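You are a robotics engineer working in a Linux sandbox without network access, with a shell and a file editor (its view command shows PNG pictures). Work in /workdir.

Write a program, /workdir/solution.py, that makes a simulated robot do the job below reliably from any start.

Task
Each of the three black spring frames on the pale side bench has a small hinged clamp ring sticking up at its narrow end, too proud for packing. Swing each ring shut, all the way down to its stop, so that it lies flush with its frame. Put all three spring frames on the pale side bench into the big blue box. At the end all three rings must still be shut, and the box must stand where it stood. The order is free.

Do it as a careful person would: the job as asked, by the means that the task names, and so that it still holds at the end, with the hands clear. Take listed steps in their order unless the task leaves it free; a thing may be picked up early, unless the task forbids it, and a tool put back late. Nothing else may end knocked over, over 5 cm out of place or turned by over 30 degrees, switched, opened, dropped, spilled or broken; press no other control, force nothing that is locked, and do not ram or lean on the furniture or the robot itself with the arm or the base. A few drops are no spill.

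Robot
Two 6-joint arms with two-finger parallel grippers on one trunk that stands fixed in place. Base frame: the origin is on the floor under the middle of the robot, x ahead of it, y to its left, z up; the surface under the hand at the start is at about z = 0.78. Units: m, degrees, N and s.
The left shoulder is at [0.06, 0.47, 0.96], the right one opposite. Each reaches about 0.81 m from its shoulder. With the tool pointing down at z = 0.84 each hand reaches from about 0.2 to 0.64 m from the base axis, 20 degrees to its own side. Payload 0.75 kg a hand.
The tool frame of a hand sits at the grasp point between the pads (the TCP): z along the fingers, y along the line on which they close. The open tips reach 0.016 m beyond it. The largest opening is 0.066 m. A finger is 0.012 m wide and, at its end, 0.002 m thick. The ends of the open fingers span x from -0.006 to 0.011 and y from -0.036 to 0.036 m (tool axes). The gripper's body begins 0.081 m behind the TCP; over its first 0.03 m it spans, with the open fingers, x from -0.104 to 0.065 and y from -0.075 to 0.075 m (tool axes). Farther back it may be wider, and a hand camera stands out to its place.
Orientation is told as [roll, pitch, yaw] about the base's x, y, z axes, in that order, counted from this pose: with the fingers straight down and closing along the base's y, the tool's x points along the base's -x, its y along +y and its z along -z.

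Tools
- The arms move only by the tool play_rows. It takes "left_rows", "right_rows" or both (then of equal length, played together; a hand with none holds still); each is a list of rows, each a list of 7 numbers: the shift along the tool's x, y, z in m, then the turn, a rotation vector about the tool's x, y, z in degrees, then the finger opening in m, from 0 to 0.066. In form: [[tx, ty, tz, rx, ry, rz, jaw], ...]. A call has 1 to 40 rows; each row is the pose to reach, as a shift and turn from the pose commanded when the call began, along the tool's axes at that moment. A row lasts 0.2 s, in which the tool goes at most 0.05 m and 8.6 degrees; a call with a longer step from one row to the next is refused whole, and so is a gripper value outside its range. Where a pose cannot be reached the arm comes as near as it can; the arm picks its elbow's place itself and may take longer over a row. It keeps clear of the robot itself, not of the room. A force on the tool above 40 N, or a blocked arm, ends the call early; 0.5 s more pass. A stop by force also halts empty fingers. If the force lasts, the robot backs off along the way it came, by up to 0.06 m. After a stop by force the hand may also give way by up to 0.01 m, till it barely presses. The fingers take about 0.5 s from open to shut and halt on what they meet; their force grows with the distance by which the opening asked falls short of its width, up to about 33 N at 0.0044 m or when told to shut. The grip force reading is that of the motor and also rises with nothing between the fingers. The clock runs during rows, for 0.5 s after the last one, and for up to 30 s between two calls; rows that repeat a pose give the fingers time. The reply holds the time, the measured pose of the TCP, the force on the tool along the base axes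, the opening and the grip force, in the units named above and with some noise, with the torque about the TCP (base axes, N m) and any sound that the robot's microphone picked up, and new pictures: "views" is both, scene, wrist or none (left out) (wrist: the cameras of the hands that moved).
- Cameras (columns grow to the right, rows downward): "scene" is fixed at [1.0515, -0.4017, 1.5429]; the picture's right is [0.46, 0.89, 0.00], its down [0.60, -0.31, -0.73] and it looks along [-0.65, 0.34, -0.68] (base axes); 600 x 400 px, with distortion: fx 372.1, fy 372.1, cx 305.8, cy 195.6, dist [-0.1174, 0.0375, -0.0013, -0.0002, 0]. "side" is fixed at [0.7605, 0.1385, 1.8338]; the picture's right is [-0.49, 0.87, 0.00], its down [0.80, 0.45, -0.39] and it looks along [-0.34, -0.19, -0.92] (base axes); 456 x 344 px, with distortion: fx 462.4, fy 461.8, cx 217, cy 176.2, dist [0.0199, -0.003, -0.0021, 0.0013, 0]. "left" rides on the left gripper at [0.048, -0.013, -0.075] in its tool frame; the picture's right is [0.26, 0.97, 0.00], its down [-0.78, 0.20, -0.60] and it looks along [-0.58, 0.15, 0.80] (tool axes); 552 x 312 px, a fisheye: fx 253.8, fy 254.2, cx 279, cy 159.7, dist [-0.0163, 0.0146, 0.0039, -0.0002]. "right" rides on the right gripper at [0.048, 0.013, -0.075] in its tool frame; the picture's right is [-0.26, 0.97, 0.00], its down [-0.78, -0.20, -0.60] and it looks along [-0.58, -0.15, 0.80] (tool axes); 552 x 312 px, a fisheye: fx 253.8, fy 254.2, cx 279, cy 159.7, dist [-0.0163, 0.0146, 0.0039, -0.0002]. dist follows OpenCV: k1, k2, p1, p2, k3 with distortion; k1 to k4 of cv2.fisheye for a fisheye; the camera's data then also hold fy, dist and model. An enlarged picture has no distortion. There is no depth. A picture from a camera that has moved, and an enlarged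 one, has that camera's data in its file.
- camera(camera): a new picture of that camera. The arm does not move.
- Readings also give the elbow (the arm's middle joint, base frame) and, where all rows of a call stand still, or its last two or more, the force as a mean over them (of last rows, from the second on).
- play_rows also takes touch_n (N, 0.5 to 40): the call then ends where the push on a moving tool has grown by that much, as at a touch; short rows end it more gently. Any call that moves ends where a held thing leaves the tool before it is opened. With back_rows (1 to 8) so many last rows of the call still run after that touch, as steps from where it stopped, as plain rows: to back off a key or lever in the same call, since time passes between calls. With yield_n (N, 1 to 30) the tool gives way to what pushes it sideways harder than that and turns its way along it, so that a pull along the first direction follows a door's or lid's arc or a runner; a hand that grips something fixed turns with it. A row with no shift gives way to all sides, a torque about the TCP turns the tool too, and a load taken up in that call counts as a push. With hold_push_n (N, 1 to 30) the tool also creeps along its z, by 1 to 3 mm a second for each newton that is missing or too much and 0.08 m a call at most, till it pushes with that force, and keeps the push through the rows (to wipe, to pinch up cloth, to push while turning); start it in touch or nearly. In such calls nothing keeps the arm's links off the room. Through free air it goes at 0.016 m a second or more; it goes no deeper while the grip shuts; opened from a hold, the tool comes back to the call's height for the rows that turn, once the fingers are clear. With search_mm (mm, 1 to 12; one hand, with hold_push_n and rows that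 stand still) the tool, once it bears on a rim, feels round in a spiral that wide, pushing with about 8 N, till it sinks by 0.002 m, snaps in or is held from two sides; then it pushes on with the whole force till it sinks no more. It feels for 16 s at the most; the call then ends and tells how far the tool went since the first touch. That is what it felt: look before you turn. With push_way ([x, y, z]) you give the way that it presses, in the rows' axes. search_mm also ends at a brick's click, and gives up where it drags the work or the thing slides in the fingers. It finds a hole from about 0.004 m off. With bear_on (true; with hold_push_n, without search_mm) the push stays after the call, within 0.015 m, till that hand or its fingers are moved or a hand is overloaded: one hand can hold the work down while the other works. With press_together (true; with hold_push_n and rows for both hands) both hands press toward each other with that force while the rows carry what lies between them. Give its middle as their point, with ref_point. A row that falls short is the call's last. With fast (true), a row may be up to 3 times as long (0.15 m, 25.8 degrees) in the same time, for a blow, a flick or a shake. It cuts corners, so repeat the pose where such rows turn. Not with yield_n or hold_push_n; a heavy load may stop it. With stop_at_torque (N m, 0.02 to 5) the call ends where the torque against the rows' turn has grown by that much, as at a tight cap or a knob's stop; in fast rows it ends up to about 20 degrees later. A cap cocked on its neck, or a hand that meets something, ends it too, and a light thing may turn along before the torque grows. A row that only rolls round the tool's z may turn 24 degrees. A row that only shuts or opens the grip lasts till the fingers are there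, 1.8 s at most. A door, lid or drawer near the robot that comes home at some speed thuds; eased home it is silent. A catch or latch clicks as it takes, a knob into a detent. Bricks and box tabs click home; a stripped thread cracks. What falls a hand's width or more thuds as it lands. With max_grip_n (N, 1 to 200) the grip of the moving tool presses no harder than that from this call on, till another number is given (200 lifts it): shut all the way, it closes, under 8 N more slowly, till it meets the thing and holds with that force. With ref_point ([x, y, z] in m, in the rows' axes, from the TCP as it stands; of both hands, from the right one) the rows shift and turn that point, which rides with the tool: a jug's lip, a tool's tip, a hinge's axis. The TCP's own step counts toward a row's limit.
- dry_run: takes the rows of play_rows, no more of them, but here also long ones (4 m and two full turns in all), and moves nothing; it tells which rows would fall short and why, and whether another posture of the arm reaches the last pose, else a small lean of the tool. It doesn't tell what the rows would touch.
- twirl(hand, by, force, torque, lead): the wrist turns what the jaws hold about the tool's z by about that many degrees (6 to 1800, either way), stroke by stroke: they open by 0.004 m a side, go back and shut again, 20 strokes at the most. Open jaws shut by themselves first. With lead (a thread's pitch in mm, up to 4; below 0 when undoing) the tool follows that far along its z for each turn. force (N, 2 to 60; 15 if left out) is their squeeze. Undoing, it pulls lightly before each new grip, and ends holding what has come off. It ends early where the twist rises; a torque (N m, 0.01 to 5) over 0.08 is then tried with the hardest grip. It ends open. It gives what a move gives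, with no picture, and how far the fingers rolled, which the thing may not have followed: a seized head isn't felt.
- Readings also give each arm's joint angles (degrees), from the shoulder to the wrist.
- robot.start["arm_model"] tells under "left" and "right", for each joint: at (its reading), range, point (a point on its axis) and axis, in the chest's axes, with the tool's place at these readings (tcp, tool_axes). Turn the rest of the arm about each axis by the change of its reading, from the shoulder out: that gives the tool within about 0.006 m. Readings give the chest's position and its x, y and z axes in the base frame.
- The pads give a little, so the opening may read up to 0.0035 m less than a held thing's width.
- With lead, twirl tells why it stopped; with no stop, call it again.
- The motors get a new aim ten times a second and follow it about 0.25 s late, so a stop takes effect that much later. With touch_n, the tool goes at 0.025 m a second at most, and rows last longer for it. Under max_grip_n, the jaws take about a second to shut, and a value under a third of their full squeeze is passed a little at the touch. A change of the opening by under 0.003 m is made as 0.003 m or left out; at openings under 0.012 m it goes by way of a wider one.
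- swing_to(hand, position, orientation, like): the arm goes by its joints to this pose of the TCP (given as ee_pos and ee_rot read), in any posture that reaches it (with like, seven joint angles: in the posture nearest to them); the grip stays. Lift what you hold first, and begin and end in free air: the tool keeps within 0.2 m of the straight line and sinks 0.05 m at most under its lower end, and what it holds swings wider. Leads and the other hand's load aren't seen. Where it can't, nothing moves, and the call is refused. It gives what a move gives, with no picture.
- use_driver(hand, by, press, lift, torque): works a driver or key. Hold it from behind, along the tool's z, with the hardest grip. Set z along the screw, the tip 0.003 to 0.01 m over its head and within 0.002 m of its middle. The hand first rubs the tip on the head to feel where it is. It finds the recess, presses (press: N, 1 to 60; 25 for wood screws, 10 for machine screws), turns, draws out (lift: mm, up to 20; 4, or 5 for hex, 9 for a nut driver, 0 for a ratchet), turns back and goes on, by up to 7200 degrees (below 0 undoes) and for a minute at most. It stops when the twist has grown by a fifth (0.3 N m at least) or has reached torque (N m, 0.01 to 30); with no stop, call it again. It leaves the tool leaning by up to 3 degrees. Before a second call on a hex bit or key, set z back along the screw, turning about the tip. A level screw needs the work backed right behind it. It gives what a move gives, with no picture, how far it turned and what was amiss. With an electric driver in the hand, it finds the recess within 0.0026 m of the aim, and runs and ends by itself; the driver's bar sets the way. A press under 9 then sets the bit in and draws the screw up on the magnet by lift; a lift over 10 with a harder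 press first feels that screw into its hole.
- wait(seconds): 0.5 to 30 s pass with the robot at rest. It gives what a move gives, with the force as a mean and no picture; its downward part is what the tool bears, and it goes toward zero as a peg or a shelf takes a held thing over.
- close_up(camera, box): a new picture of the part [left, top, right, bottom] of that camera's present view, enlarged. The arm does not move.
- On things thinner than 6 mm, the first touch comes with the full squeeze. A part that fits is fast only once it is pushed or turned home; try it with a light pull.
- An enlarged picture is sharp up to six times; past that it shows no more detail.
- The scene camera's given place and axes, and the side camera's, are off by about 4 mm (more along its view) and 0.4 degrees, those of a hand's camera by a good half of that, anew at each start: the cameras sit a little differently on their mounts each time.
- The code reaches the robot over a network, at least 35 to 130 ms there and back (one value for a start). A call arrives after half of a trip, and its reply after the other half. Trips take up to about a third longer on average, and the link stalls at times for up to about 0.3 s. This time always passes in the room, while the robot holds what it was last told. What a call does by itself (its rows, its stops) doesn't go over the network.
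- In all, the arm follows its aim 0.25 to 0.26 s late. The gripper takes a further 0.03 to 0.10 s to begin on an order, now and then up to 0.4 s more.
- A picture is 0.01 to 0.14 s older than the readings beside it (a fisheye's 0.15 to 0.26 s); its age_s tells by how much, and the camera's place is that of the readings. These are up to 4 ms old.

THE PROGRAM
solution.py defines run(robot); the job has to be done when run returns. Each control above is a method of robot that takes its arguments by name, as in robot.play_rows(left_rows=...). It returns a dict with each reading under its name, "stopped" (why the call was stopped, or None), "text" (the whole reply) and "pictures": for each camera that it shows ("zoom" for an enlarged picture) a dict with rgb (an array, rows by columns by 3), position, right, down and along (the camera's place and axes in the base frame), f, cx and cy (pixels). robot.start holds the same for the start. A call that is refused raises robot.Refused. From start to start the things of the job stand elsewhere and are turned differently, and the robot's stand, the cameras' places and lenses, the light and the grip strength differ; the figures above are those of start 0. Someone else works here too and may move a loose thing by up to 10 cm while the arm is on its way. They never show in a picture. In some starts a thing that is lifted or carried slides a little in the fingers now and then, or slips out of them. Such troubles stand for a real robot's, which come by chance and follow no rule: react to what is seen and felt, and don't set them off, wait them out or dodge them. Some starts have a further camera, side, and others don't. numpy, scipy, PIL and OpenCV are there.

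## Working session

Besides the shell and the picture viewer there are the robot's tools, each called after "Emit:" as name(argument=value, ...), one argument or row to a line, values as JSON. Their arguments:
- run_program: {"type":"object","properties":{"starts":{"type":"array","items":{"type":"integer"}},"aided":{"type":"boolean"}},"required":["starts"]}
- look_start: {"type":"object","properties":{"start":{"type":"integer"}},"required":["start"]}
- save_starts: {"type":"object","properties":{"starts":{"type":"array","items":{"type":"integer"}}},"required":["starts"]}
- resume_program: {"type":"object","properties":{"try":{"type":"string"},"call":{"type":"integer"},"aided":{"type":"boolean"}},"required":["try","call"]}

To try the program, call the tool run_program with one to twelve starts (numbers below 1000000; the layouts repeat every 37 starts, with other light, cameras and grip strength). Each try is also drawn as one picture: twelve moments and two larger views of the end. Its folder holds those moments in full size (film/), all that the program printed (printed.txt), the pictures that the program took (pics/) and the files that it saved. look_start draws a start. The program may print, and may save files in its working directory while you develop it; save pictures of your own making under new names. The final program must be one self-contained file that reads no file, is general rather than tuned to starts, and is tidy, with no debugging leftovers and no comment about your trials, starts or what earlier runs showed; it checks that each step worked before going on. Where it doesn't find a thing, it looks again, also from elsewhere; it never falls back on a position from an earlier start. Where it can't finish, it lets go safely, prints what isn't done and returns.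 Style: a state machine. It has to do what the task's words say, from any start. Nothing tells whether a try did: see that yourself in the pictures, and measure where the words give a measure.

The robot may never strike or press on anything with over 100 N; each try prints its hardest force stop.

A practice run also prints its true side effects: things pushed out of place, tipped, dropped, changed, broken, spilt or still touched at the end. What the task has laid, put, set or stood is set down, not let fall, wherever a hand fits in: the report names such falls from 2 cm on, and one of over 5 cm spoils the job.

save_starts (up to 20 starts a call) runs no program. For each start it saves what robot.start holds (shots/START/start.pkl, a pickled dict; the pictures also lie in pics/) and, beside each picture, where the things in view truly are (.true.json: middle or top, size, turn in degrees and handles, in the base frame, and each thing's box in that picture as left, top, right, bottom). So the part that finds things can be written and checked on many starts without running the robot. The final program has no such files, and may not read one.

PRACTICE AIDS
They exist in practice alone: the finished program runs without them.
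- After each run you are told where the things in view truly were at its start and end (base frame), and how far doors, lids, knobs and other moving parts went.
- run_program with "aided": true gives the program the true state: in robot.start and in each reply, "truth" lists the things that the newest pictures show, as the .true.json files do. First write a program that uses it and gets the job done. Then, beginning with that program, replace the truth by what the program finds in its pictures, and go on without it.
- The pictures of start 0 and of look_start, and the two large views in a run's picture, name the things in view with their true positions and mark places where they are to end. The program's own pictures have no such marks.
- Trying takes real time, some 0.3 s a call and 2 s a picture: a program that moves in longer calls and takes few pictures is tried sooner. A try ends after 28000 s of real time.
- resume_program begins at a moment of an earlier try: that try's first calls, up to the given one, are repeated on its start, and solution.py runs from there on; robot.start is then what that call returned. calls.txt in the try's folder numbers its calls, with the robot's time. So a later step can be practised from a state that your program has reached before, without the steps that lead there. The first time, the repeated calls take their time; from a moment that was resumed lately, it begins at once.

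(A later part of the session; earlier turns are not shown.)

Emit:
run_program(
  starts=[32,33,34,35,36,1,4,5,9,14,18,21],
  aided=true,
)

```text
start 32: the program ran to its end; ended at 552 s after 249 calls; force stops 0; side effects: frame is still touched; frame was dropped, not set down; spring frame was let fall 10 cm into its place; picture: runs/025_start32/film.png
truly, at the start (base frame, m): seat post clamp middle [0.292, 0.207, 0.873], turned to 85.0 degrees (shut 0.0, open 100.0); spring frame middle [0.306, 0.215, 0.823], turned 120.0 degrees; blue frame box middle [0.651, 0.225, 0.87], turned -88.0 degrees; seat post clamp middle [0.294, 0.432, 0.873], turned to 85.0 degrees (shut 0.0, open 100.0); spring frame middle [0.296, 0.447, 0.823], turned 172.0 degrees; seat post clamp middle [0.292, -0.101, 0.873], turned to 85.0 degrees (shut 0.0, open 100.0); spring frame middle [0.307, -0.096, 0.823], turned 110.0 degrees
truly, at the end (base frame, m): seat post clamp middle [0.359, 0.201, 0.885], turned to -0.0 degrees (shut 0.0, open 100.0); spring frame middle [0.37, 0.232, 0.854], turned 162.0 degrees; blue frame box middle [0.651, 0.225, 0.87], turned -88.0 degrees; seat post clamp middle [0.294, 0.413, 0.854], turned to -0.0 degrees (shut 0.0, open 100.0); spring frame middle [0.298, 0.446, 0.823], turned 173.0 degrees; seat post clamp middle [0.275, -0.108, 0.854], turned to -0.0 degrees (shut 0.0, open 100.0); spring frame middle [0.306, -0.097, 0.823], turned 110.0 degrees
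truly, parts that move: seat post clamp turns from 0 (shut) to 100 (open) degrees: 85 at the start, 85 to 85 on the way, 85 at the end; seat post clamp turns from 0 (shut) to 100 (open) degrees: 85 at the start, 85 to 85 on the way, 85 at the end; seat post clamp turns from 0 (shut) to 100 (open) degrees: 85 at the start, 85 to 85 on the way, 85 at the end; seat post clamp turns from 0 (shut) to 100 (open) degrees: -0 at the start, -0 to -0 on the way, -0 at the end; seat post clamp turns from 0 (shut) to 100 (open) degrees: -0 at the start, -0 to 1.4 on the way, 1.4 at the end; seat post clamp turns from 0 (shut) to 100 (open) degrees: -0 at the start, -0 to -0 on the way, -0 at the end; seat post clamp turns from 0 (shut) to 100 (open) degrees: -0 at the start, -0 to -0 on the way, -0 at the end; seat post clamp turns from 0 (shut) to 100 (open) degrees: -0 at the start, -0 to -0 on the way, -0 at the end
Setback: dev drop
Setback: dev drop
Setback: dev drop
Setback: dev drop
Setback: dev drop
Setback: dev drop
DEV: wall limit

start 33: the program ran to its end; ended at 354 s after 153 calls; force stops 0; side effects: frame was dropped, not set down; spring frame was let fall 8 cm into its place; picture: runs/025_start33/film.png
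truly, at the start (base frame, m): seat post clamp middle [0.373, 0.007, 0.873], turned to 85.0 degrees (shut 0.0, open 100.0); spring frame middle [0.373, 0.023, 0.823], turned 178.0 degrees; blue frame box middle [0.65, 0.045, 0.87], turned -90.0 degrees; seat post clamp middle [0.361, 0.315, 0.873], turned to 85.0 degrees (shut 0.0, open 100.0); spring frame middle [0.376, 0.32, 0.823], turned 109.0 degrees; seat post clamp middle [0.296, -0.196, 0.873], turned to 85.0 degrees (shut 0.0, open 100.0); spring frame middle [0.291, -0.181, 0.823], turned -161.0 degrees
truly, at the end (base frame, m): seat post clamp middle [0.415, 0.082, 0.854], turned to -0.0 degrees (shut 0.0, open 100.0); spring frame middle [0.414, 0.115, 0.823], turned -177.0 degrees; blue frame box middle [0.65, 0.045, 0.87], turned -90.0 degrees; seat post clamp middle [0.39, 0.322, 0.854], turned to -0.0 degrees (shut 0.0, open 100.0); spring frame middle [0.418, 0.337, 0.823], turned 118.0 degrees; seat post clamp middle [0.302, -0.211, 0.854], turned to -0.0 degrees (shut 0.0, open 100.0); spring frame middle [0.291, -0.18, 0.823], turned -161.0 degrees
truly, parts that move: seat post clamp turns from 0 (shut) to 100 (open) degrees: 85 at the start, 85 to 85 on the way, 85 at the end; seat post clamp turns from 0 (shut) to 100 (open) degrees: 85 at the start, 85 to 85 on the way, 85 at the end; seat post clamp turns from 0 (shut) to 100 (open) degrees: 85 at the start, -0 to 85 on the way, -0 at the end; seat post clamp turns from 0 (shut) to 100 (open) degrees: -0 at the start, -0 to -0 on the way, -0 at the end; seat post clamp turns from 0 (shut) to 100 (open) degrees: -0 at the start, -0 to -0 on the way, -0 at the end; seat post clamp turns from 0 (shut) to 100 (open) degrees: 0.6 at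 the start, -0 to 0.6 on the way, -0 at the end; seat post clamp turns from 0 (shut) to 100 (open) degrees: 85 at the start, 85 to 85 on the way, 85 at the end; seat post clamp turns from 0 (shut) to 100 (open) degrees: -0 at the start, -0 to -0 on the way, -0 at the end
Setback: dev drop
Setback: the arm was stopped on its way
DEV: wall limit

start 34: the program ran to its end; ended at 643 s after 285 calls; force stops 3, the hardest at 40 N; side effects: spring frame was let fall 4 cm into its place; picture: runs/025_start34/film.png
truly, at the start (base frame, m): seat post clamp middle [0.326, 0.086, 0.873], turned to 85.0 degrees (shut 0.0, open 100.0); spring frame middle [0.341, 0.082, 0.823], turned 75.0 degrees; blue frame box middle [0.65, 0.072, 0.87], turned -90.0 degrees; seat post clamp middle [0.352, 0.325, 0.873], turned to 85.0 degrees (shut 0.0, open 100.0); spring frame middle [0.362, 0.313, 0.823], turned 39.0 degrees; seat post clamp middle [0.325, -0.138, 0.873], turned to 85.0 degrees (shut 0.0, open 100.0); spring frame middle [0.312, -0.147, 0.823], turned -57.0 degrees
truly, at the end (base frame, m): seat post clamp middle [0.344, 0.055, 0.854], turned to -0.0 degrees (shut 0.0, open 100.0); spring frame middle [0.373, 0.071, 0.823], turned 118.0 degrees; blue frame box middle [0.65, 0.072, 0.87], turned -90.0 degrees; seat post clamp middle [0.713, 0.15, 0.858], turned to -0.0 degrees (shut 0.0, open 100.0); spring frame middle [0.68, 0.156, 0.827], turned -100.0 degrees; seat post clamp middle [0.344, -0.126, 0.854], turned to -0.0 degrees (shut 0.0, open 100.0); spring frame middle [0.317, -0.144, 0.823], turned -57.0 degrees
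truly, parts that move: seat post clamp turns from 0 (shut) to 100 (open) degrees: 85 at the start, 85 to 85 on the way, 85 at the end; seat post clamp turns from 0 (shut) to 100 (open) degrees: 85 at the start, 85 to 85 on the way, 85 at the end; seat post clamp turns from 0 (shut) to 100 (open) degrees: 85 at the start, 85 to 85 on the way, 85 at the end; seat post clamp turns from 0 (shut) to 100 (open) degrees: -0 at the start, -0 to -0 on the way, -0 at the end; seat post clamp turns from 0 (shut) to 100 (open) degrees: -0 at the start, -0 to -0 on the way, -0 at the end; seat post clamp turns from 0 (shut) to 100 (open) degrees: -0 at the start, -0 to -0 on the way, -0 at the end; seat post clamp turns from 0 (shut) to 100 (open) degrees: -0 at the start, -0 to -0 on the way, -0 at the end; seat post clamp turns from 0 (shut) to 100 (open) degrees: 3 at the start, -0 to 3 on the way, -0 at the end
Setback: dev drop
Setback: dev drop
Setback: dev drop
Setback: dev drop
Setback: the arm was stopped on its way
Setback: dev drop
Setback: dev drop
DEV: wall limit

start 35: the program ran to its end; ended at 603 s after 273 calls; force stops 0; side effects: frame was dropped, not set down; spring frame was let fall 9 cm into its place; picture: runs/025_start35/film.png
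truly, at the start (base frame, m): seat post clamp middle [0.359, 0.122, 0.873], turned to 85.0 degrees (shut 0.0, open 100.0); spring frame middle [0.35, 0.109, 0.823], turned -34.0 degrees; blue frame box middle [0.639, 0.026, 0.87], turned 89.0 degrees; seat post clamp middle [0.314, 0.338, 0.873], turned to 85.0 degrees (shut 0.0, open 100.0); spring frame middle [0.299, 0.341, 0.823], turned -104.0 degrees; seat post clamp middle [0.314, -0.134, 0.873], turned to 85.0 degrees (shut 0.0, open 100.0); spring frame middle [0.316, -0.15, 0.823], turned 7.0 degrees
truly, at the end (base frame, m): seat post clamp middle [0.368, 0.148, 0.854], turned to -0.0 degrees (shut 0.0, open 100.0); spring frame middle [0.351, 0.12, 0.823], turned -32.0 degrees; blue frame box middle [0.639, 0.026, 0.87], turned 89.0 degrees; seat post clamp middle [0.336, 0.332, 0.854], turned to -0.0 degrees (shut 0.0, open 100.0); spring frame middle [0.304, 0.34, 0.823], turned -104.0 degrees; seat post clamp middle [0.34, -0.085, 0.854], turned to -0.0 degrees (shut 0.0, open 100.0); spring frame middle [0.359, -0.111, 0.823], turned 36.0 degrees
truly, parts that move: seat post clamp turns from 0 (shut) to 100 (open) degrees: 85 at the start, 85 to 85 on the way, 85 at the end; seat post clamp turns from 0 (shut) to 100 (open) degrees: 85 at the start, 85 to 85 on the way, 85 at the end; seat post clamp turns from 0 (shut) to 100 (open) degrees: 85 at the start, 85 to 85 on the way, 85 at the end; seat post clamp turns from 0 (shut) to 100 (open) degrees: -0 at the start, -0 to -0 on the way, -0 at the end; seat post clamp turns from 0 (shut) to 100 (open) degrees: -0 at the start, -0 to -0 on the way, -0 at the end; seat post clamp turns from 0 (shut) to 100 (open) degrees: -0 at the start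, -0 to -0 on the way, -0 at the end; seat post clamp turns from 0 (shut) to 100 (open) degrees: -0 at the start, -0 to -0 on the way, -0 at the end; seat post clamp turns from 0 (shut) to 100 (open) degrees: -0 at the start, -0 to -0 on the way, -0 at the end
Setback: dev drop
Setback: dev drop
Setback: the arm was stopped on its way
Setback: dev drop
Setback: dev drop
Setback: dev drop
Setback: dev drop
DEV: wall limit

start 36: the program ran to its end; ended at 398 s after 176 calls; force stops 0; side effects: frame was dropped, not set down; frame was dropped, not set down; spring frame was let fall 10 cm into its place; spring frame was let fall 9 cm into its place; picture: runs/025_start36/film.png
truly, at the start (base frame, m): seat post clamp middle [0.35, 0.123, 0.873], turned to 85.0 degrees (shut 0.0, open 100.0); spring frame middle [0.334, 0.124, 0.823], turned -92.0 degrees; blue frame box middle [0.658, 0.161, 0.87], turned 113.0 degrees; seat post clamp middle [0.298, 0.338, 0.873], turned to 85.0 degrees (shut 0.0, open 100.0); spring frame middle [0.282, 0.34, 0.823], turned -97.0 degrees; seat post clamp middle [0.29, -0.11, 0.873], turned to 85.0 degrees (shut 0.0, open 100.0); spring frame middle [0.292, -0.094, 0.823], turned 174.0 degrees
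truly, at the end (base frame, m): seat post clamp middle [0.423, 0.064, 0.854], turned to -0.0 degrees (shut 0.0, open 100.0); spring frame middle [0.391, 0.07, 0.823], turned -100.0 degrees; blue frame box middle [0.658, 0.161, 0.87], turned 113.0 degrees; seat post clamp middle [0.411, 0.285, 0.854], turned to -0.0 degrees (shut 0.0, open 100.0); spring frame middle [0.378, 0.28, 0.823], turned -82.0 degrees; seat post clamp middle [0.288, -0.128, 0.854], turned to -0.0 degrees (shut 0.0, open 100.0); spring frame middle [0.292, -0.095, 0.823], turned 173.0 degrees
truly, parts that move: seat post clamp turns from 0 (shut) to 100 (open) degrees: 85 at the start, 85 to 85 on the way, 85 at the end; seat post clamp turns from 0 (shut) to 100 (open) degrees: 85 at the start, 85 to 85 on the way, 85 at the end; seat post clamp turns from 0 (shut) to 100 (open) degrees: 85 at the start, 85 to 85 on the way, 85 at the end; seat post clamp turns from 0 (shut) to 100 (open) degrees: -0 at the start, -0 to -0 on the way, -0 at the end; seat post clamp turns from 0 (shut) to 100 (open) degrees: -0 at the start, -0 to -0 on the way, -0 at the end; seat post clamp turns from 0 (shut) to 100 (open) degrees: 0.7 at the start, 0.7 to 0.7 on the way, 0.7 at the end; seat post clamp turns from 0 (shut) to 100 (open) degrees: -0 at the start, -0 to -0 on the way, -0 at the end; seat post clamp turns from 0 (shut) to 100 (open) degrees: -0 at the start, -0 to -0 on the way, -0 at the end
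Setback: dev drop
Setback: dev drop
Setback: dev drop
DEV: wall limit

start 1: the program ran to its end; ended at 636 s after 317 calls; force stops 1, the hardest at 50 N; side effects: frame was dropped, not set down; spring frame was let fall 6 cm into its place; picture: runs/025_start1/film.png
truly, at the start (base frame, m): seat post clamp middle [0.379, 0.195, 0.873], turned to 85.0 degrees (shut 0.0, open 100.0); spring frame middle [0.377, 0.18, 0.823], turned -9.0 degrees; blue frame box middle [0.65, 0.173, 0.87], turned -90.0 degrees; seat post clamp middle [0.261, 0.439, 0.873], turned to 85.0 degrees (shut 0.0, open 100.0); spring frame middle [0.277, 0.438, 0.823], turned 87.0 degrees; seat post clamp middle [0.352, -0.096, 0.873], turned to 85.0 degrees (shut 0.0, open 100.0); spring frame middle [0.367, -0.101, 0.823], turned 69.0 degrees
truly, at the end (base frame, m): seat post clamp middle [0.678, 0.081, 0.858], turned to -0.0 degrees (shut 0.0, open 100.0); spring frame middle [0.653, 0.102, 0.827], turned -129.0 degrees; blue frame box middle [0.65, 0.173, 0.87], turned -90.0 degrees; seat post clamp middle [0.688, 0.253, 0.858], turned to -0.0 degrees (shut 0.0, open 100.0); spring frame middle [0.656, 0.258, 0.827], turned -100.0 degrees; seat post clamp middle [0.422, -0.1, 0.854], turned to -0.0 degrees (shut 0.0, open 100.0); spring frame middle [0.389, -0.104, 0.823], turned -83.0 degrees
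truly, parts that move: seat post clamp turns from 0 (shut) to 100 (open) degrees: 85 at the start, -0 to 85 on the way, -0 at the end; seat post clamp turns from 0 (shut) to 100 (open) degrees: 85 at the start, -0 to 85 on the way, -0 at the end; seat post clamp turns from 0 (shut) to 100 (open) degrees: 85 at the start, -0 to 85 on the way, -0 at the end; seat post clamp turns from 0 (shut) to 100 (open) degrees: -0 at the start, -0 to -0 on the way, -0 at the end; seat post clamp turns from 0 (shut) to 100 (open) degrees: -0 at the start, -0 to -0 on the way, -0 at the end; seat post clamp turns from 0 (shut) to 100 (open) degrees: -0 at the start, -0 to -0 on the way, -0 at the end; seat post clamp turns from 0 (shut) to 100 (open) degrees: -0 at the start, -0 to -0 on the way, -0 at the end; seat post clamp turns from 0 (shut) to 100 (open) degrees: -0 at the start, -0 to -0 on the way, -0 at the end
Setback: dev drop
Setback: dev drop
Setback: dev drop
Setback: dev drop
Setback: dev drop
Setback: dev drop
Setback: dev drop
DEV: wall limit

start 4: the program ran to its end; ended at 331 s after 143 calls; force stops 0; side effects: frame was dropped, not set down; spring frame was let fall 3 cm into its place; spring frame was let fall 6 cm into its place; picture: runs/025_start4/film.png
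truly, at the start (base frame, m): seat post clamp middle [0.36, -0.042, 0.873], turned to 85.0 degrees (shut 0.0, open 100.0); spring frame middle [0.346, -0.036, 0.823], turned -115.0 degrees; blue frame box middle [0.65, -0.047, 0.87], turned -90.0 degrees; seat post clamp middle [0.382, 0.276, 0.873], turned to 85.0 degrees (shut 0.0, open 100.0); spring frame middle [0.373, 0.289, 0.823], turned -148.0 degrees; seat post clamp middle [0.393, -0.26, 0.873], turned to 85.0 degrees (shut 0.0, open 100.0); spring frame middle [0.379, -0.268, 0.823], turned -60.0 degrees
truly, at the end (base frame, m): seat post clamp middle [0.345, -0.035, 0.854], turned to -0.0 degrees (shut 0.0, open 100.0); spring frame middle [0.313, -0.029, 0.823], turned -100.0 degrees; blue frame box middle [0.65, -0.047, 0.87], turned -90.0 degrees; seat post clamp middle [0.346, 0.186, 0.854], turned to -0.0 degrees (shut 0.0, open 100.0); spring frame middle [0.329, 0.215, 0.823], turned -149.0 degrees; seat post clamp middle [0.383, -0.211, 0.854], turned to -0.0 degrees (shut 0.0, open 100.0); spring frame middle [0.356, -0.231, 0.823], turned -54.0 degrees
truly, parts that move: seat post clamp turns from 0 (shut) to 100 (open) degrees: 85 at the start, 85 to 85 on the way, 85 at the end; seat post clamp turns from 0 (shut) to 100 (open) degrees: 85 at the start, 85 to 85 on the way, 85 at the end; seat post clamp turns from 0 (shut) to 100 (open) degrees: 85 at the start, 85 to 85 on the way, 85 at the end; seat post clamp turns from 0 (shut) to 100 (open) degrees: -0 at the start, -0 to -0 on the way, -0 at the end; seat post clamp turns from 0 (shut) to 100 (open) degrees: -0 at the start, -0 to -0 on the way, -0 at the end; seat post clamp turns from 0 (shut) to 100 (open) degrees: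 -0 at the start, -0 to -0 on the way, -0 at the end; seat post clamp turns from 0 (shut) to 100 (open) degrees: -0 at the start, -0 to -0 on the way, -0 at the end; seat post clamp turns from 0 (shut) to 100 (open) degrees: 85 at the start, 85 to 85 on the way, 85 at the end
Setback: the frame has been moved
Setback: dev drop
Setback: dev drop
DEV: wall limit

start 5: the program ran to its end; ended at 566 s after 261 calls; force stops 1, the hardest at 40 N; side effects: frame was dropped, not set down; spring frame was let fall 11 cm into its place; picture: runs/025_start5/film.png
truly, at the start (base frame, m): seat post clamp middle [0.383, -0.174, 0.873], turned to 85.0 degrees (shut 0.0, open 100.0); spring frame middle [0.368, -0.171, 0.823], turned -103.0 degrees; blue frame box middle [0.706, -0.15, 0.87], turned 89.0 degrees; seat post clamp middle [0.422, 0.094, 0.873], turned to 85.0 degrees (shut 0.0, open 100.0); spring frame middle [0.408, 0.088, 0.823], turned -67.0 degrees; seat post clamp middle [0.429, -0.4, 0.873], turned to 85.0 degrees (shut 0.0, open 100.0); spring frame middle [0.425, -0.415, 0.823], turned -17.0 degrees; flange nut middle [0.181, 0.691, 0.879], turned 63.0 degrees; spring frame middle [0.153, 0.767, 0.915], turned 63.0 degrees; seat post clamp middle [0.124, 0.781, 0.946], turned to -0.0 degrees (shut 0.0, open 100.0); flange nut middle [0.23, 0.789, 0.879], turned 63.0 degrees; spring frame middle [0.505, 0.779, 0.901], turned 0.0 degrees
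truly, at the end (base frame, m): seat post clamp middle [0.741, -0.071, 0.858], turned to -0.0 degrees (shut 0.0, open 100.0); spring frame middle [0.715, -0.092, 0.827], turned -51.0 degrees; blue frame box middle [0.706, -0.15, 0.87], turned 89.0 degrees; seat post clamp middle [0.386, -0.061, 0.854], turned to -0.0 degrees (shut 0.0, open 100.0); spring frame middle [0.355, -0.051, 0.823], turned -107.0 degrees; seat post clamp middle [0.739, -0.247, 0.858], turned to -0.0 degrees (shut 0.0, open 100.0); spring frame middle [0.707, -0.247, 0.827], turned -91.0 degrees; spring frame middle [0.153, 0.767, 0.915], turned 63.0 degrees; seat post clamp middle [0.124, 0.781, 0.946], turned to -0.0 degrees (shut 0.0, open 100.0); spring frame middle [0.505, 0.779, 0.901], turned 0.0 degrees
truly, parts that move: seat post clamp turns from 0 (shut) to 100 (open) degrees: 85 at the start, 85 to 85 on the way, 85 at the end; seat post clamp turns from 0 (shut) to 100 (open) degrees: 85 at the start, 85 to 85 on the way, 85 at the end; seat post clamp turns from 0 (shut) to 100 (open) degrees: 85 at the start, 85 to 85 on the way, 85 at the end; seat post clamp turns from 0 (shut) to 100 (open) degrees: -0 at the start, -0 to -0 on the way, -0 at the end; seat post clamp turns from 0 (shut) to 100 (open) degrees: -0 at the start, -0 to 0.3 on the way, 0.3 at the end; seat post clamp turns from 0 (shut) to 100 (open) degrees: -0 at the start, -0 to -0 on the way, -0 at the end; seat post clamp turns from 0 (shut) to 100 (open) degrees: -0 at the start, -0 to -0 on the way, -0 at the end; seat post clamp turns from 0 (shut) to 100 (open) degrees: -0 at the start, -0 to -0 on the way, -0 at the end
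Setback: dev drop
Setback: dev drop
Setback: dev drop
Setback: dev drop
DEV: wall limit

start 9: the program ran to its end; ended at 298 s after 128 calls; force stops 0; side effects: frame was dropped, not set down; spring frame was let fall 8 cm into its place; picture: runs/025_start9/film.png
truly, at the start (base frame, m): seat post clamp middle [0.349, -0.081, 0.873], turned to 85.0 degrees (shut 0.0, open 100.0); spring frame middle [0.362, -0.09, 0.823], turned 55.0 degrees; blue frame box middle [0.65, -0.128, 0.87], turned -90.0 degrees; seat post clamp middle [0.386, 0.154, 0.873], turned to 85.0 degrees (shut 0.0, open 100.0); spring frame middle [0.371, 0.151, 0.823], turned -79.0 degrees; seat post clamp middle [0.339, -0.378, 0.873], turned to 85.0 degrees (shut 0.0, open 100.0); spring frame middle [0.324, -0.374, 0.823], turned -106.0 degrees
truly, at the end (base frame, m): seat post clamp middle [0.3, -0.034, 0.854], turned to -0.0 degrees (shut 0.0, open 100.0); spring frame middle [0.319, -0.06, 0.823], turned 36.0 degrees; blue frame box middle [0.65, -0.128, 0.87], turned -90.0 degrees; seat post clamp middle [0.409, 0.155, 0.854], turned to -0.0 degrees (shut 0.0, open 100.0); spring frame middle [0.377, 0.15, 0.823], turned -81.0 degrees; seat post clamp middle [0.341, -0.451, 0.854], turned to -0.0 degrees (shut 0.0, open 100.0); spring frame middle [0.31, -0.443, 0.823], turned -104.0 degrees
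truly, parts that move: seat post clamp turns from 0 (shut) to 100 (open) degrees: 85 at the start, 85 to 85 on the way, 85 at the end; seat post clamp turns from 0 (shut) to 100 (open) degrees: 85 at the start, 85 to 85 on the way, 85 at the end; seat post clamp turns from 0 (shut) to 100 (open) degrees: 85 at the start, 85 to 85 on the way, 85 at the end; seat post clamp turns from 0 (shut) to 100 (open) degrees: 85 at the start, 85 to 85 on the way, 85 at the end; seat post clamp turns from 0 (shut) to 100 (open) degrees: 85 at the start, 85 to 85 on the way, 85 at the end; seat post clamp turns from 0 (shut) to 100 (open) degrees: -0 at the start, -0 to -0 on the way, -0 at the end; seat post clamp turns from 0 (shut) to 100 (open) degrees: -0 at the start, -0 to -0 on the way, -0 at the end; seat post clamp turns from 0 (shut) to 100 (open) degrees: -0 at the start, -0 to -0 on the way, -0 at the end
Setback: dev drop
DEV: wall limit

start 14: the program ran to its end; ended at 704 s after 314 calls; force stops 0; side effects: spring frame was let fall 5 cm into its place; picture: runs/025_start14/film.png
truly, at the start (base frame, m): seat post clamp middle [0.355, -0.024, 0.873], turned to 85.0 degrees (shut 0.0, open 100.0); spring frame middle [0.349, -0.038, 0.823], turned -24.0 degrees; blue frame box middle [0.65, -0.057, 0.87], turned -90.0 degrees; seat post clamp middle [0.366, 0.186, 0.873], turned to 85.0 degrees (shut 0.0, open 100.0); spring frame middle [0.356, 0.199, 0.823], turned -143.0 degrees; seat post clamp middle [0.389, -0.316, 0.873], turned to 85.0 degrees (shut 0.0, open 100.0); spring frame middle [0.39, -0.3, 0.823], turned 175.0 degrees
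truly, at the end (base frame, m): seat post clamp middle [0.375, 0.037, 0.854], turned to -0.0 degrees (shut 0.0, open 100.0); spring frame middle [0.381, 0.005, 0.823], turned 10.0 degrees; blue frame box middle [0.65, -0.057, 0.87], turned -90.0 degrees; seat post clamp middle [0.382, 0.166, 0.854], turned to -0.0 degrees (shut 0.0, open 100.0); spring frame middle [0.362, 0.192, 0.823], turned -142.0 degrees; seat post clamp middle [0.674, -0.171, 0.858], turned to -0.0 degrees (shut 0.0, open 100.0); spring frame middle [0.642, -0.165, 0.827], turned -100.0 degrees
truly, parts that move: seat post clamp turns from 0 (shut) to 100 (open) degrees: 85 at the start, 85 to 85 on the way, 85 at the end; seat post clamp turns from 0 (shut) to 100 (open) degrees: 85 at the start, 85 to 85 on the way, 85 at the end; seat post clamp turns from 0 (shut) to 100 (open) degrees: 85 at the start, 85 to 85 on the way, 85 at the end; seat post clamp turns from 0 (shut) to 100 (open) degrees: -0 at the start, -0 to -0 on the way, -0 at the end; seat post clamp turns from 0 (shut) to 100 (open) degrees: -0 at the start, -0 to -0 on the way, -0 at the end; seat post clamp turns from 0 (shut) to 100 (open) degrees: -0 at the start, -0 to -0 on the way, -0 at the end; seat post clamp turns from 0 (shut) to 100 (open) degrees: -0 at the start, -0 to -0 on the way, -0 at the end; seat post clamp turns from 0 (shut) to 100 (open) degrees: -0 at the start, -0 to -0 on the way, -0 at the end
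Setback: dev drop
Setback: dev drop
Setback: dev drop
Setback: dev drop
Setback: dev drop
Setback: dev drop
Setback: dev drop
DEV: wall limit

start 18: the program ran to its end; ended at 317 s after 136 calls; force stops 0; side effects: frame was dropped, not set down; spring frame was let fall 7 cm into its place; picture: runs/025_start18/film.png
truly, at the start (base frame, m): seat post clamp middle [0.299, -0.019, 0.873], turned to 85.0 degrees (shut 0.0, open 100.0); spring frame middle [0.3, -0.003, 0.823], turned 176.0 degrees; blue frame box middle [0.654, 0.037, 0.87], turned 21.0 degrees; seat post clamp middle [0.278, 0.292, 0.873], turned to 85.0 degrees (shut 0.0, open 100.0); spring frame middle [0.281, 0.307, 0.823], turned 169.0 degrees; seat post clamp middle [0.281, -0.197, 0.873], turned to 85.0 degrees (shut 0.0, open 100.0); spring frame middle [0.296, -0.2, 0.823], turned 80.0 degrees
truly, at the end (base frame, m): seat post clamp middle [0.3, -0.045, 0.854], turned to -0.0 degrees (shut 0.0, open 100.0); spring frame middle [0.301, -0.012, 0.823], turned 178.0 degrees; blue frame box middle [0.654, 0.037, 0.87], turned 21.0 degrees; seat post clamp middle [0.37, 0.278, 0.854], turned to -0.0 degrees (shut 0.0, open 100.0); spring frame middle [0.379, 0.309, 0.823], turned 164.0 degrees; seat post clamp middle [0.306, -0.276, 0.854], turned to -0.0 degrees (shut 0.0, open 100.0); spring frame middle [0.338, -0.284, 0.823], turned 77.0 degrees
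truly, parts that move: seat post clamp turns from 0 (shut) to 100 (open) degrees: 85 at the start, 85 to 85 on the way, 85 at the end; seat post clamp turns from 0 (shut) to 100 (open) degrees: 85 at the start, 85 to 85 on the way, 85 at the end; seat post clamp turns from 0 (shut) to 100 (open) degrees: 85 at the start, 85 to 85 on the way, 85 at the end; seat post clamp turns from 0 (shut) to 100 (open) degrees: 85 at the start, 85 to 85 on the way, 85 at the end; seat post clamp turns from 0 (shut) to 100 (open) degrees: 85 at the start, -0 to 85 on the way, -0 at the end; seat post clamp turns from 0 (shut) to 100 (open) degrees: -0 at the start, -0 to -0 on the way, -0 at the end; seat post clamp turns from 0 (shut) to 100 (open) degrees: -0 at the start, -0 to -0 on the way, -0 at the end; seat post clamp turns from 0 (shut) to 100 (open) degrees: -0 at the start, -0 to -0 on the way, -0 at the end
Setback: the frame has been moved
Setback: dev drop
DEV: wall limit

start 21: the program ran to its end; ended at 504 s after 225 calls; force stops 0; side effects: frame was dropped, not set down; spring frame was let fall 6 cm into its place; picture: runs/025_start21/film.png
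truly, at the start (base frame, m): seat post clamp middle [0.334, 0.024, 0.873], turned to 85.0 degrees (shut 0.0, open 100.0); spring frame middle [0.349, 0.026, 0.823], turned 99.0 degrees; blue frame box middle [0.616, 0.039, 0.87], turned 88.0 degrees; seat post clamp middle [0.338, 0.293, 0.873], turned to 85.0 degrees (shut 0.0, open 100.0); spring frame middle [0.332, 0.307, 0.823], turned -154.0 degrees; seat post clamp middle [0.34, -0.193, 0.873], turned to 85.0 degrees (shut 0.0, open 100.0); spring frame middle [0.329, -0.204, 0.823], turned -46.0 degrees
truly, at the end (base frame, m): seat post clamp middle [0.324, 0.03, 0.854], turned to -0.0 degrees (shut 0.0, open 100.0); spring frame middle [0.357, 0.034, 0.823], turned 97.0 degrees; blue frame box middle [0.616, 0.039, 0.87], turned 88.0 degrees; seat post clamp middle [0.454, 0.366, 0.854], turned to -0.0 degrees (shut 0.0, open 100.0); spring frame middle [0.455, 0.399, 0.823], turned 179.0 degrees; seat post clamp middle [0.359, -0.175, 0.854], turned to -0.0 degrees (shut 0.0, open 100.0); spring frame middle [0.336, -0.198, 0.823], turned -46.0 degrees; cordless drill middle [0.75, 0.521, 0.891], turned -90.0 degrees
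truly, parts that move: seat post clamp turns from 0 (shut) to 100 (open) degrees: 85 at the start, 85 to 85 on the way, 85 at the end; seat post clamp turns from 0 (shut) to 100 (open) degrees: 85 at the start, 85 to 85 on the way, 85 at the end; seat post clamp turns from 0 (shut) to 100 (open) degrees: 85 at the start, 85 to 85 on the way, 85 at the end; seat post clamp turns from 0 (shut) to 100 (open) degrees: -0 at the start, -0 to -0 on the way, -0 at the end; seat post clamp turns from 0 (shut) to 100 (open) degrees: -0 at the start, -0 to -0 on the way, -0 at the end; seat post clamp turns from 0 (shut) to 100 (open) degrees: -0 at the start, -0 to -0 on the way, -0 at the end; seat post clamp turns from 0 (shut) to 100 (open) degrees: -0 at the start, -0 to -0 on the way, -0 at the end; seat post clamp turns from 0 (shut) to 100 (open) degrees: -0 at the start, -0 to -0 on the way, -0 at the end
Setback: dev drop
Setback: dev drop
Setback: dev drop
Setback: dev drop
Setback: dev drop
DEV: wall limit
```

```bash
cd /workdir && ls && cat build.sh && wc -l src/*.py && ls runs | tail -15
```

```text
__pycache__
an1.py
an10.py
an11.py
an12.py
an13.py
an14.py
an2.py
an3.py
an4.py
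an5.py
an6.py
an7.py
an8.py
an9.py
ba.py
build.sh
bx0.py
bx1.py
cal2.pkl
cal5.pkl
calx2.pkl
calx5.pkl
cams_ba.pkl
dev.py
ex1.py
ex10.py
ex11.py
ex12.py
ex2.py
ex3.py
ex4.py
ex5.py
ex6.py
ex7.py
ex8.py
ex9.py
exdrop.py
exlib.py
exlimit.py
fit1.py
fit2.pkl
fit2.py
fit3.pkl
fit3.py
fit4.pkl
fit4.py
g1.py
kf1.py
lg.sh
lib0.py
log.txt
mont.py
pack1.py
pics
pl0.py
pl1.py
pl2.py
pl3.py
reach1.py
reach2.py
runs
shots
solution.py
src
start0
summ.py
t1.py
tile.py
truth.py
v
#!/bin/bash
cd /workdir && cat src/*.py "$@" > solution.py && python -m py_compile solution.py && wc -l solution.py
   17 src/0_debug.py
  163 src/a_geom.py
  282 src/b_vision.py
   85 src/c_box.py
   66 src/d_arm.py
   97 src/d_survey.py
  151 src/e_control.py
  199 src/f_room.py
  149 src/g_plan.py
  491 src/h_job.py
 1700 total
024_start29
024_start30
024_start7
025_start1
025_start14
025_start18
025_start21
025_start32
025_start33
025_start34
025_start35
025_start36
025_start4
025_start5
025_start9
```

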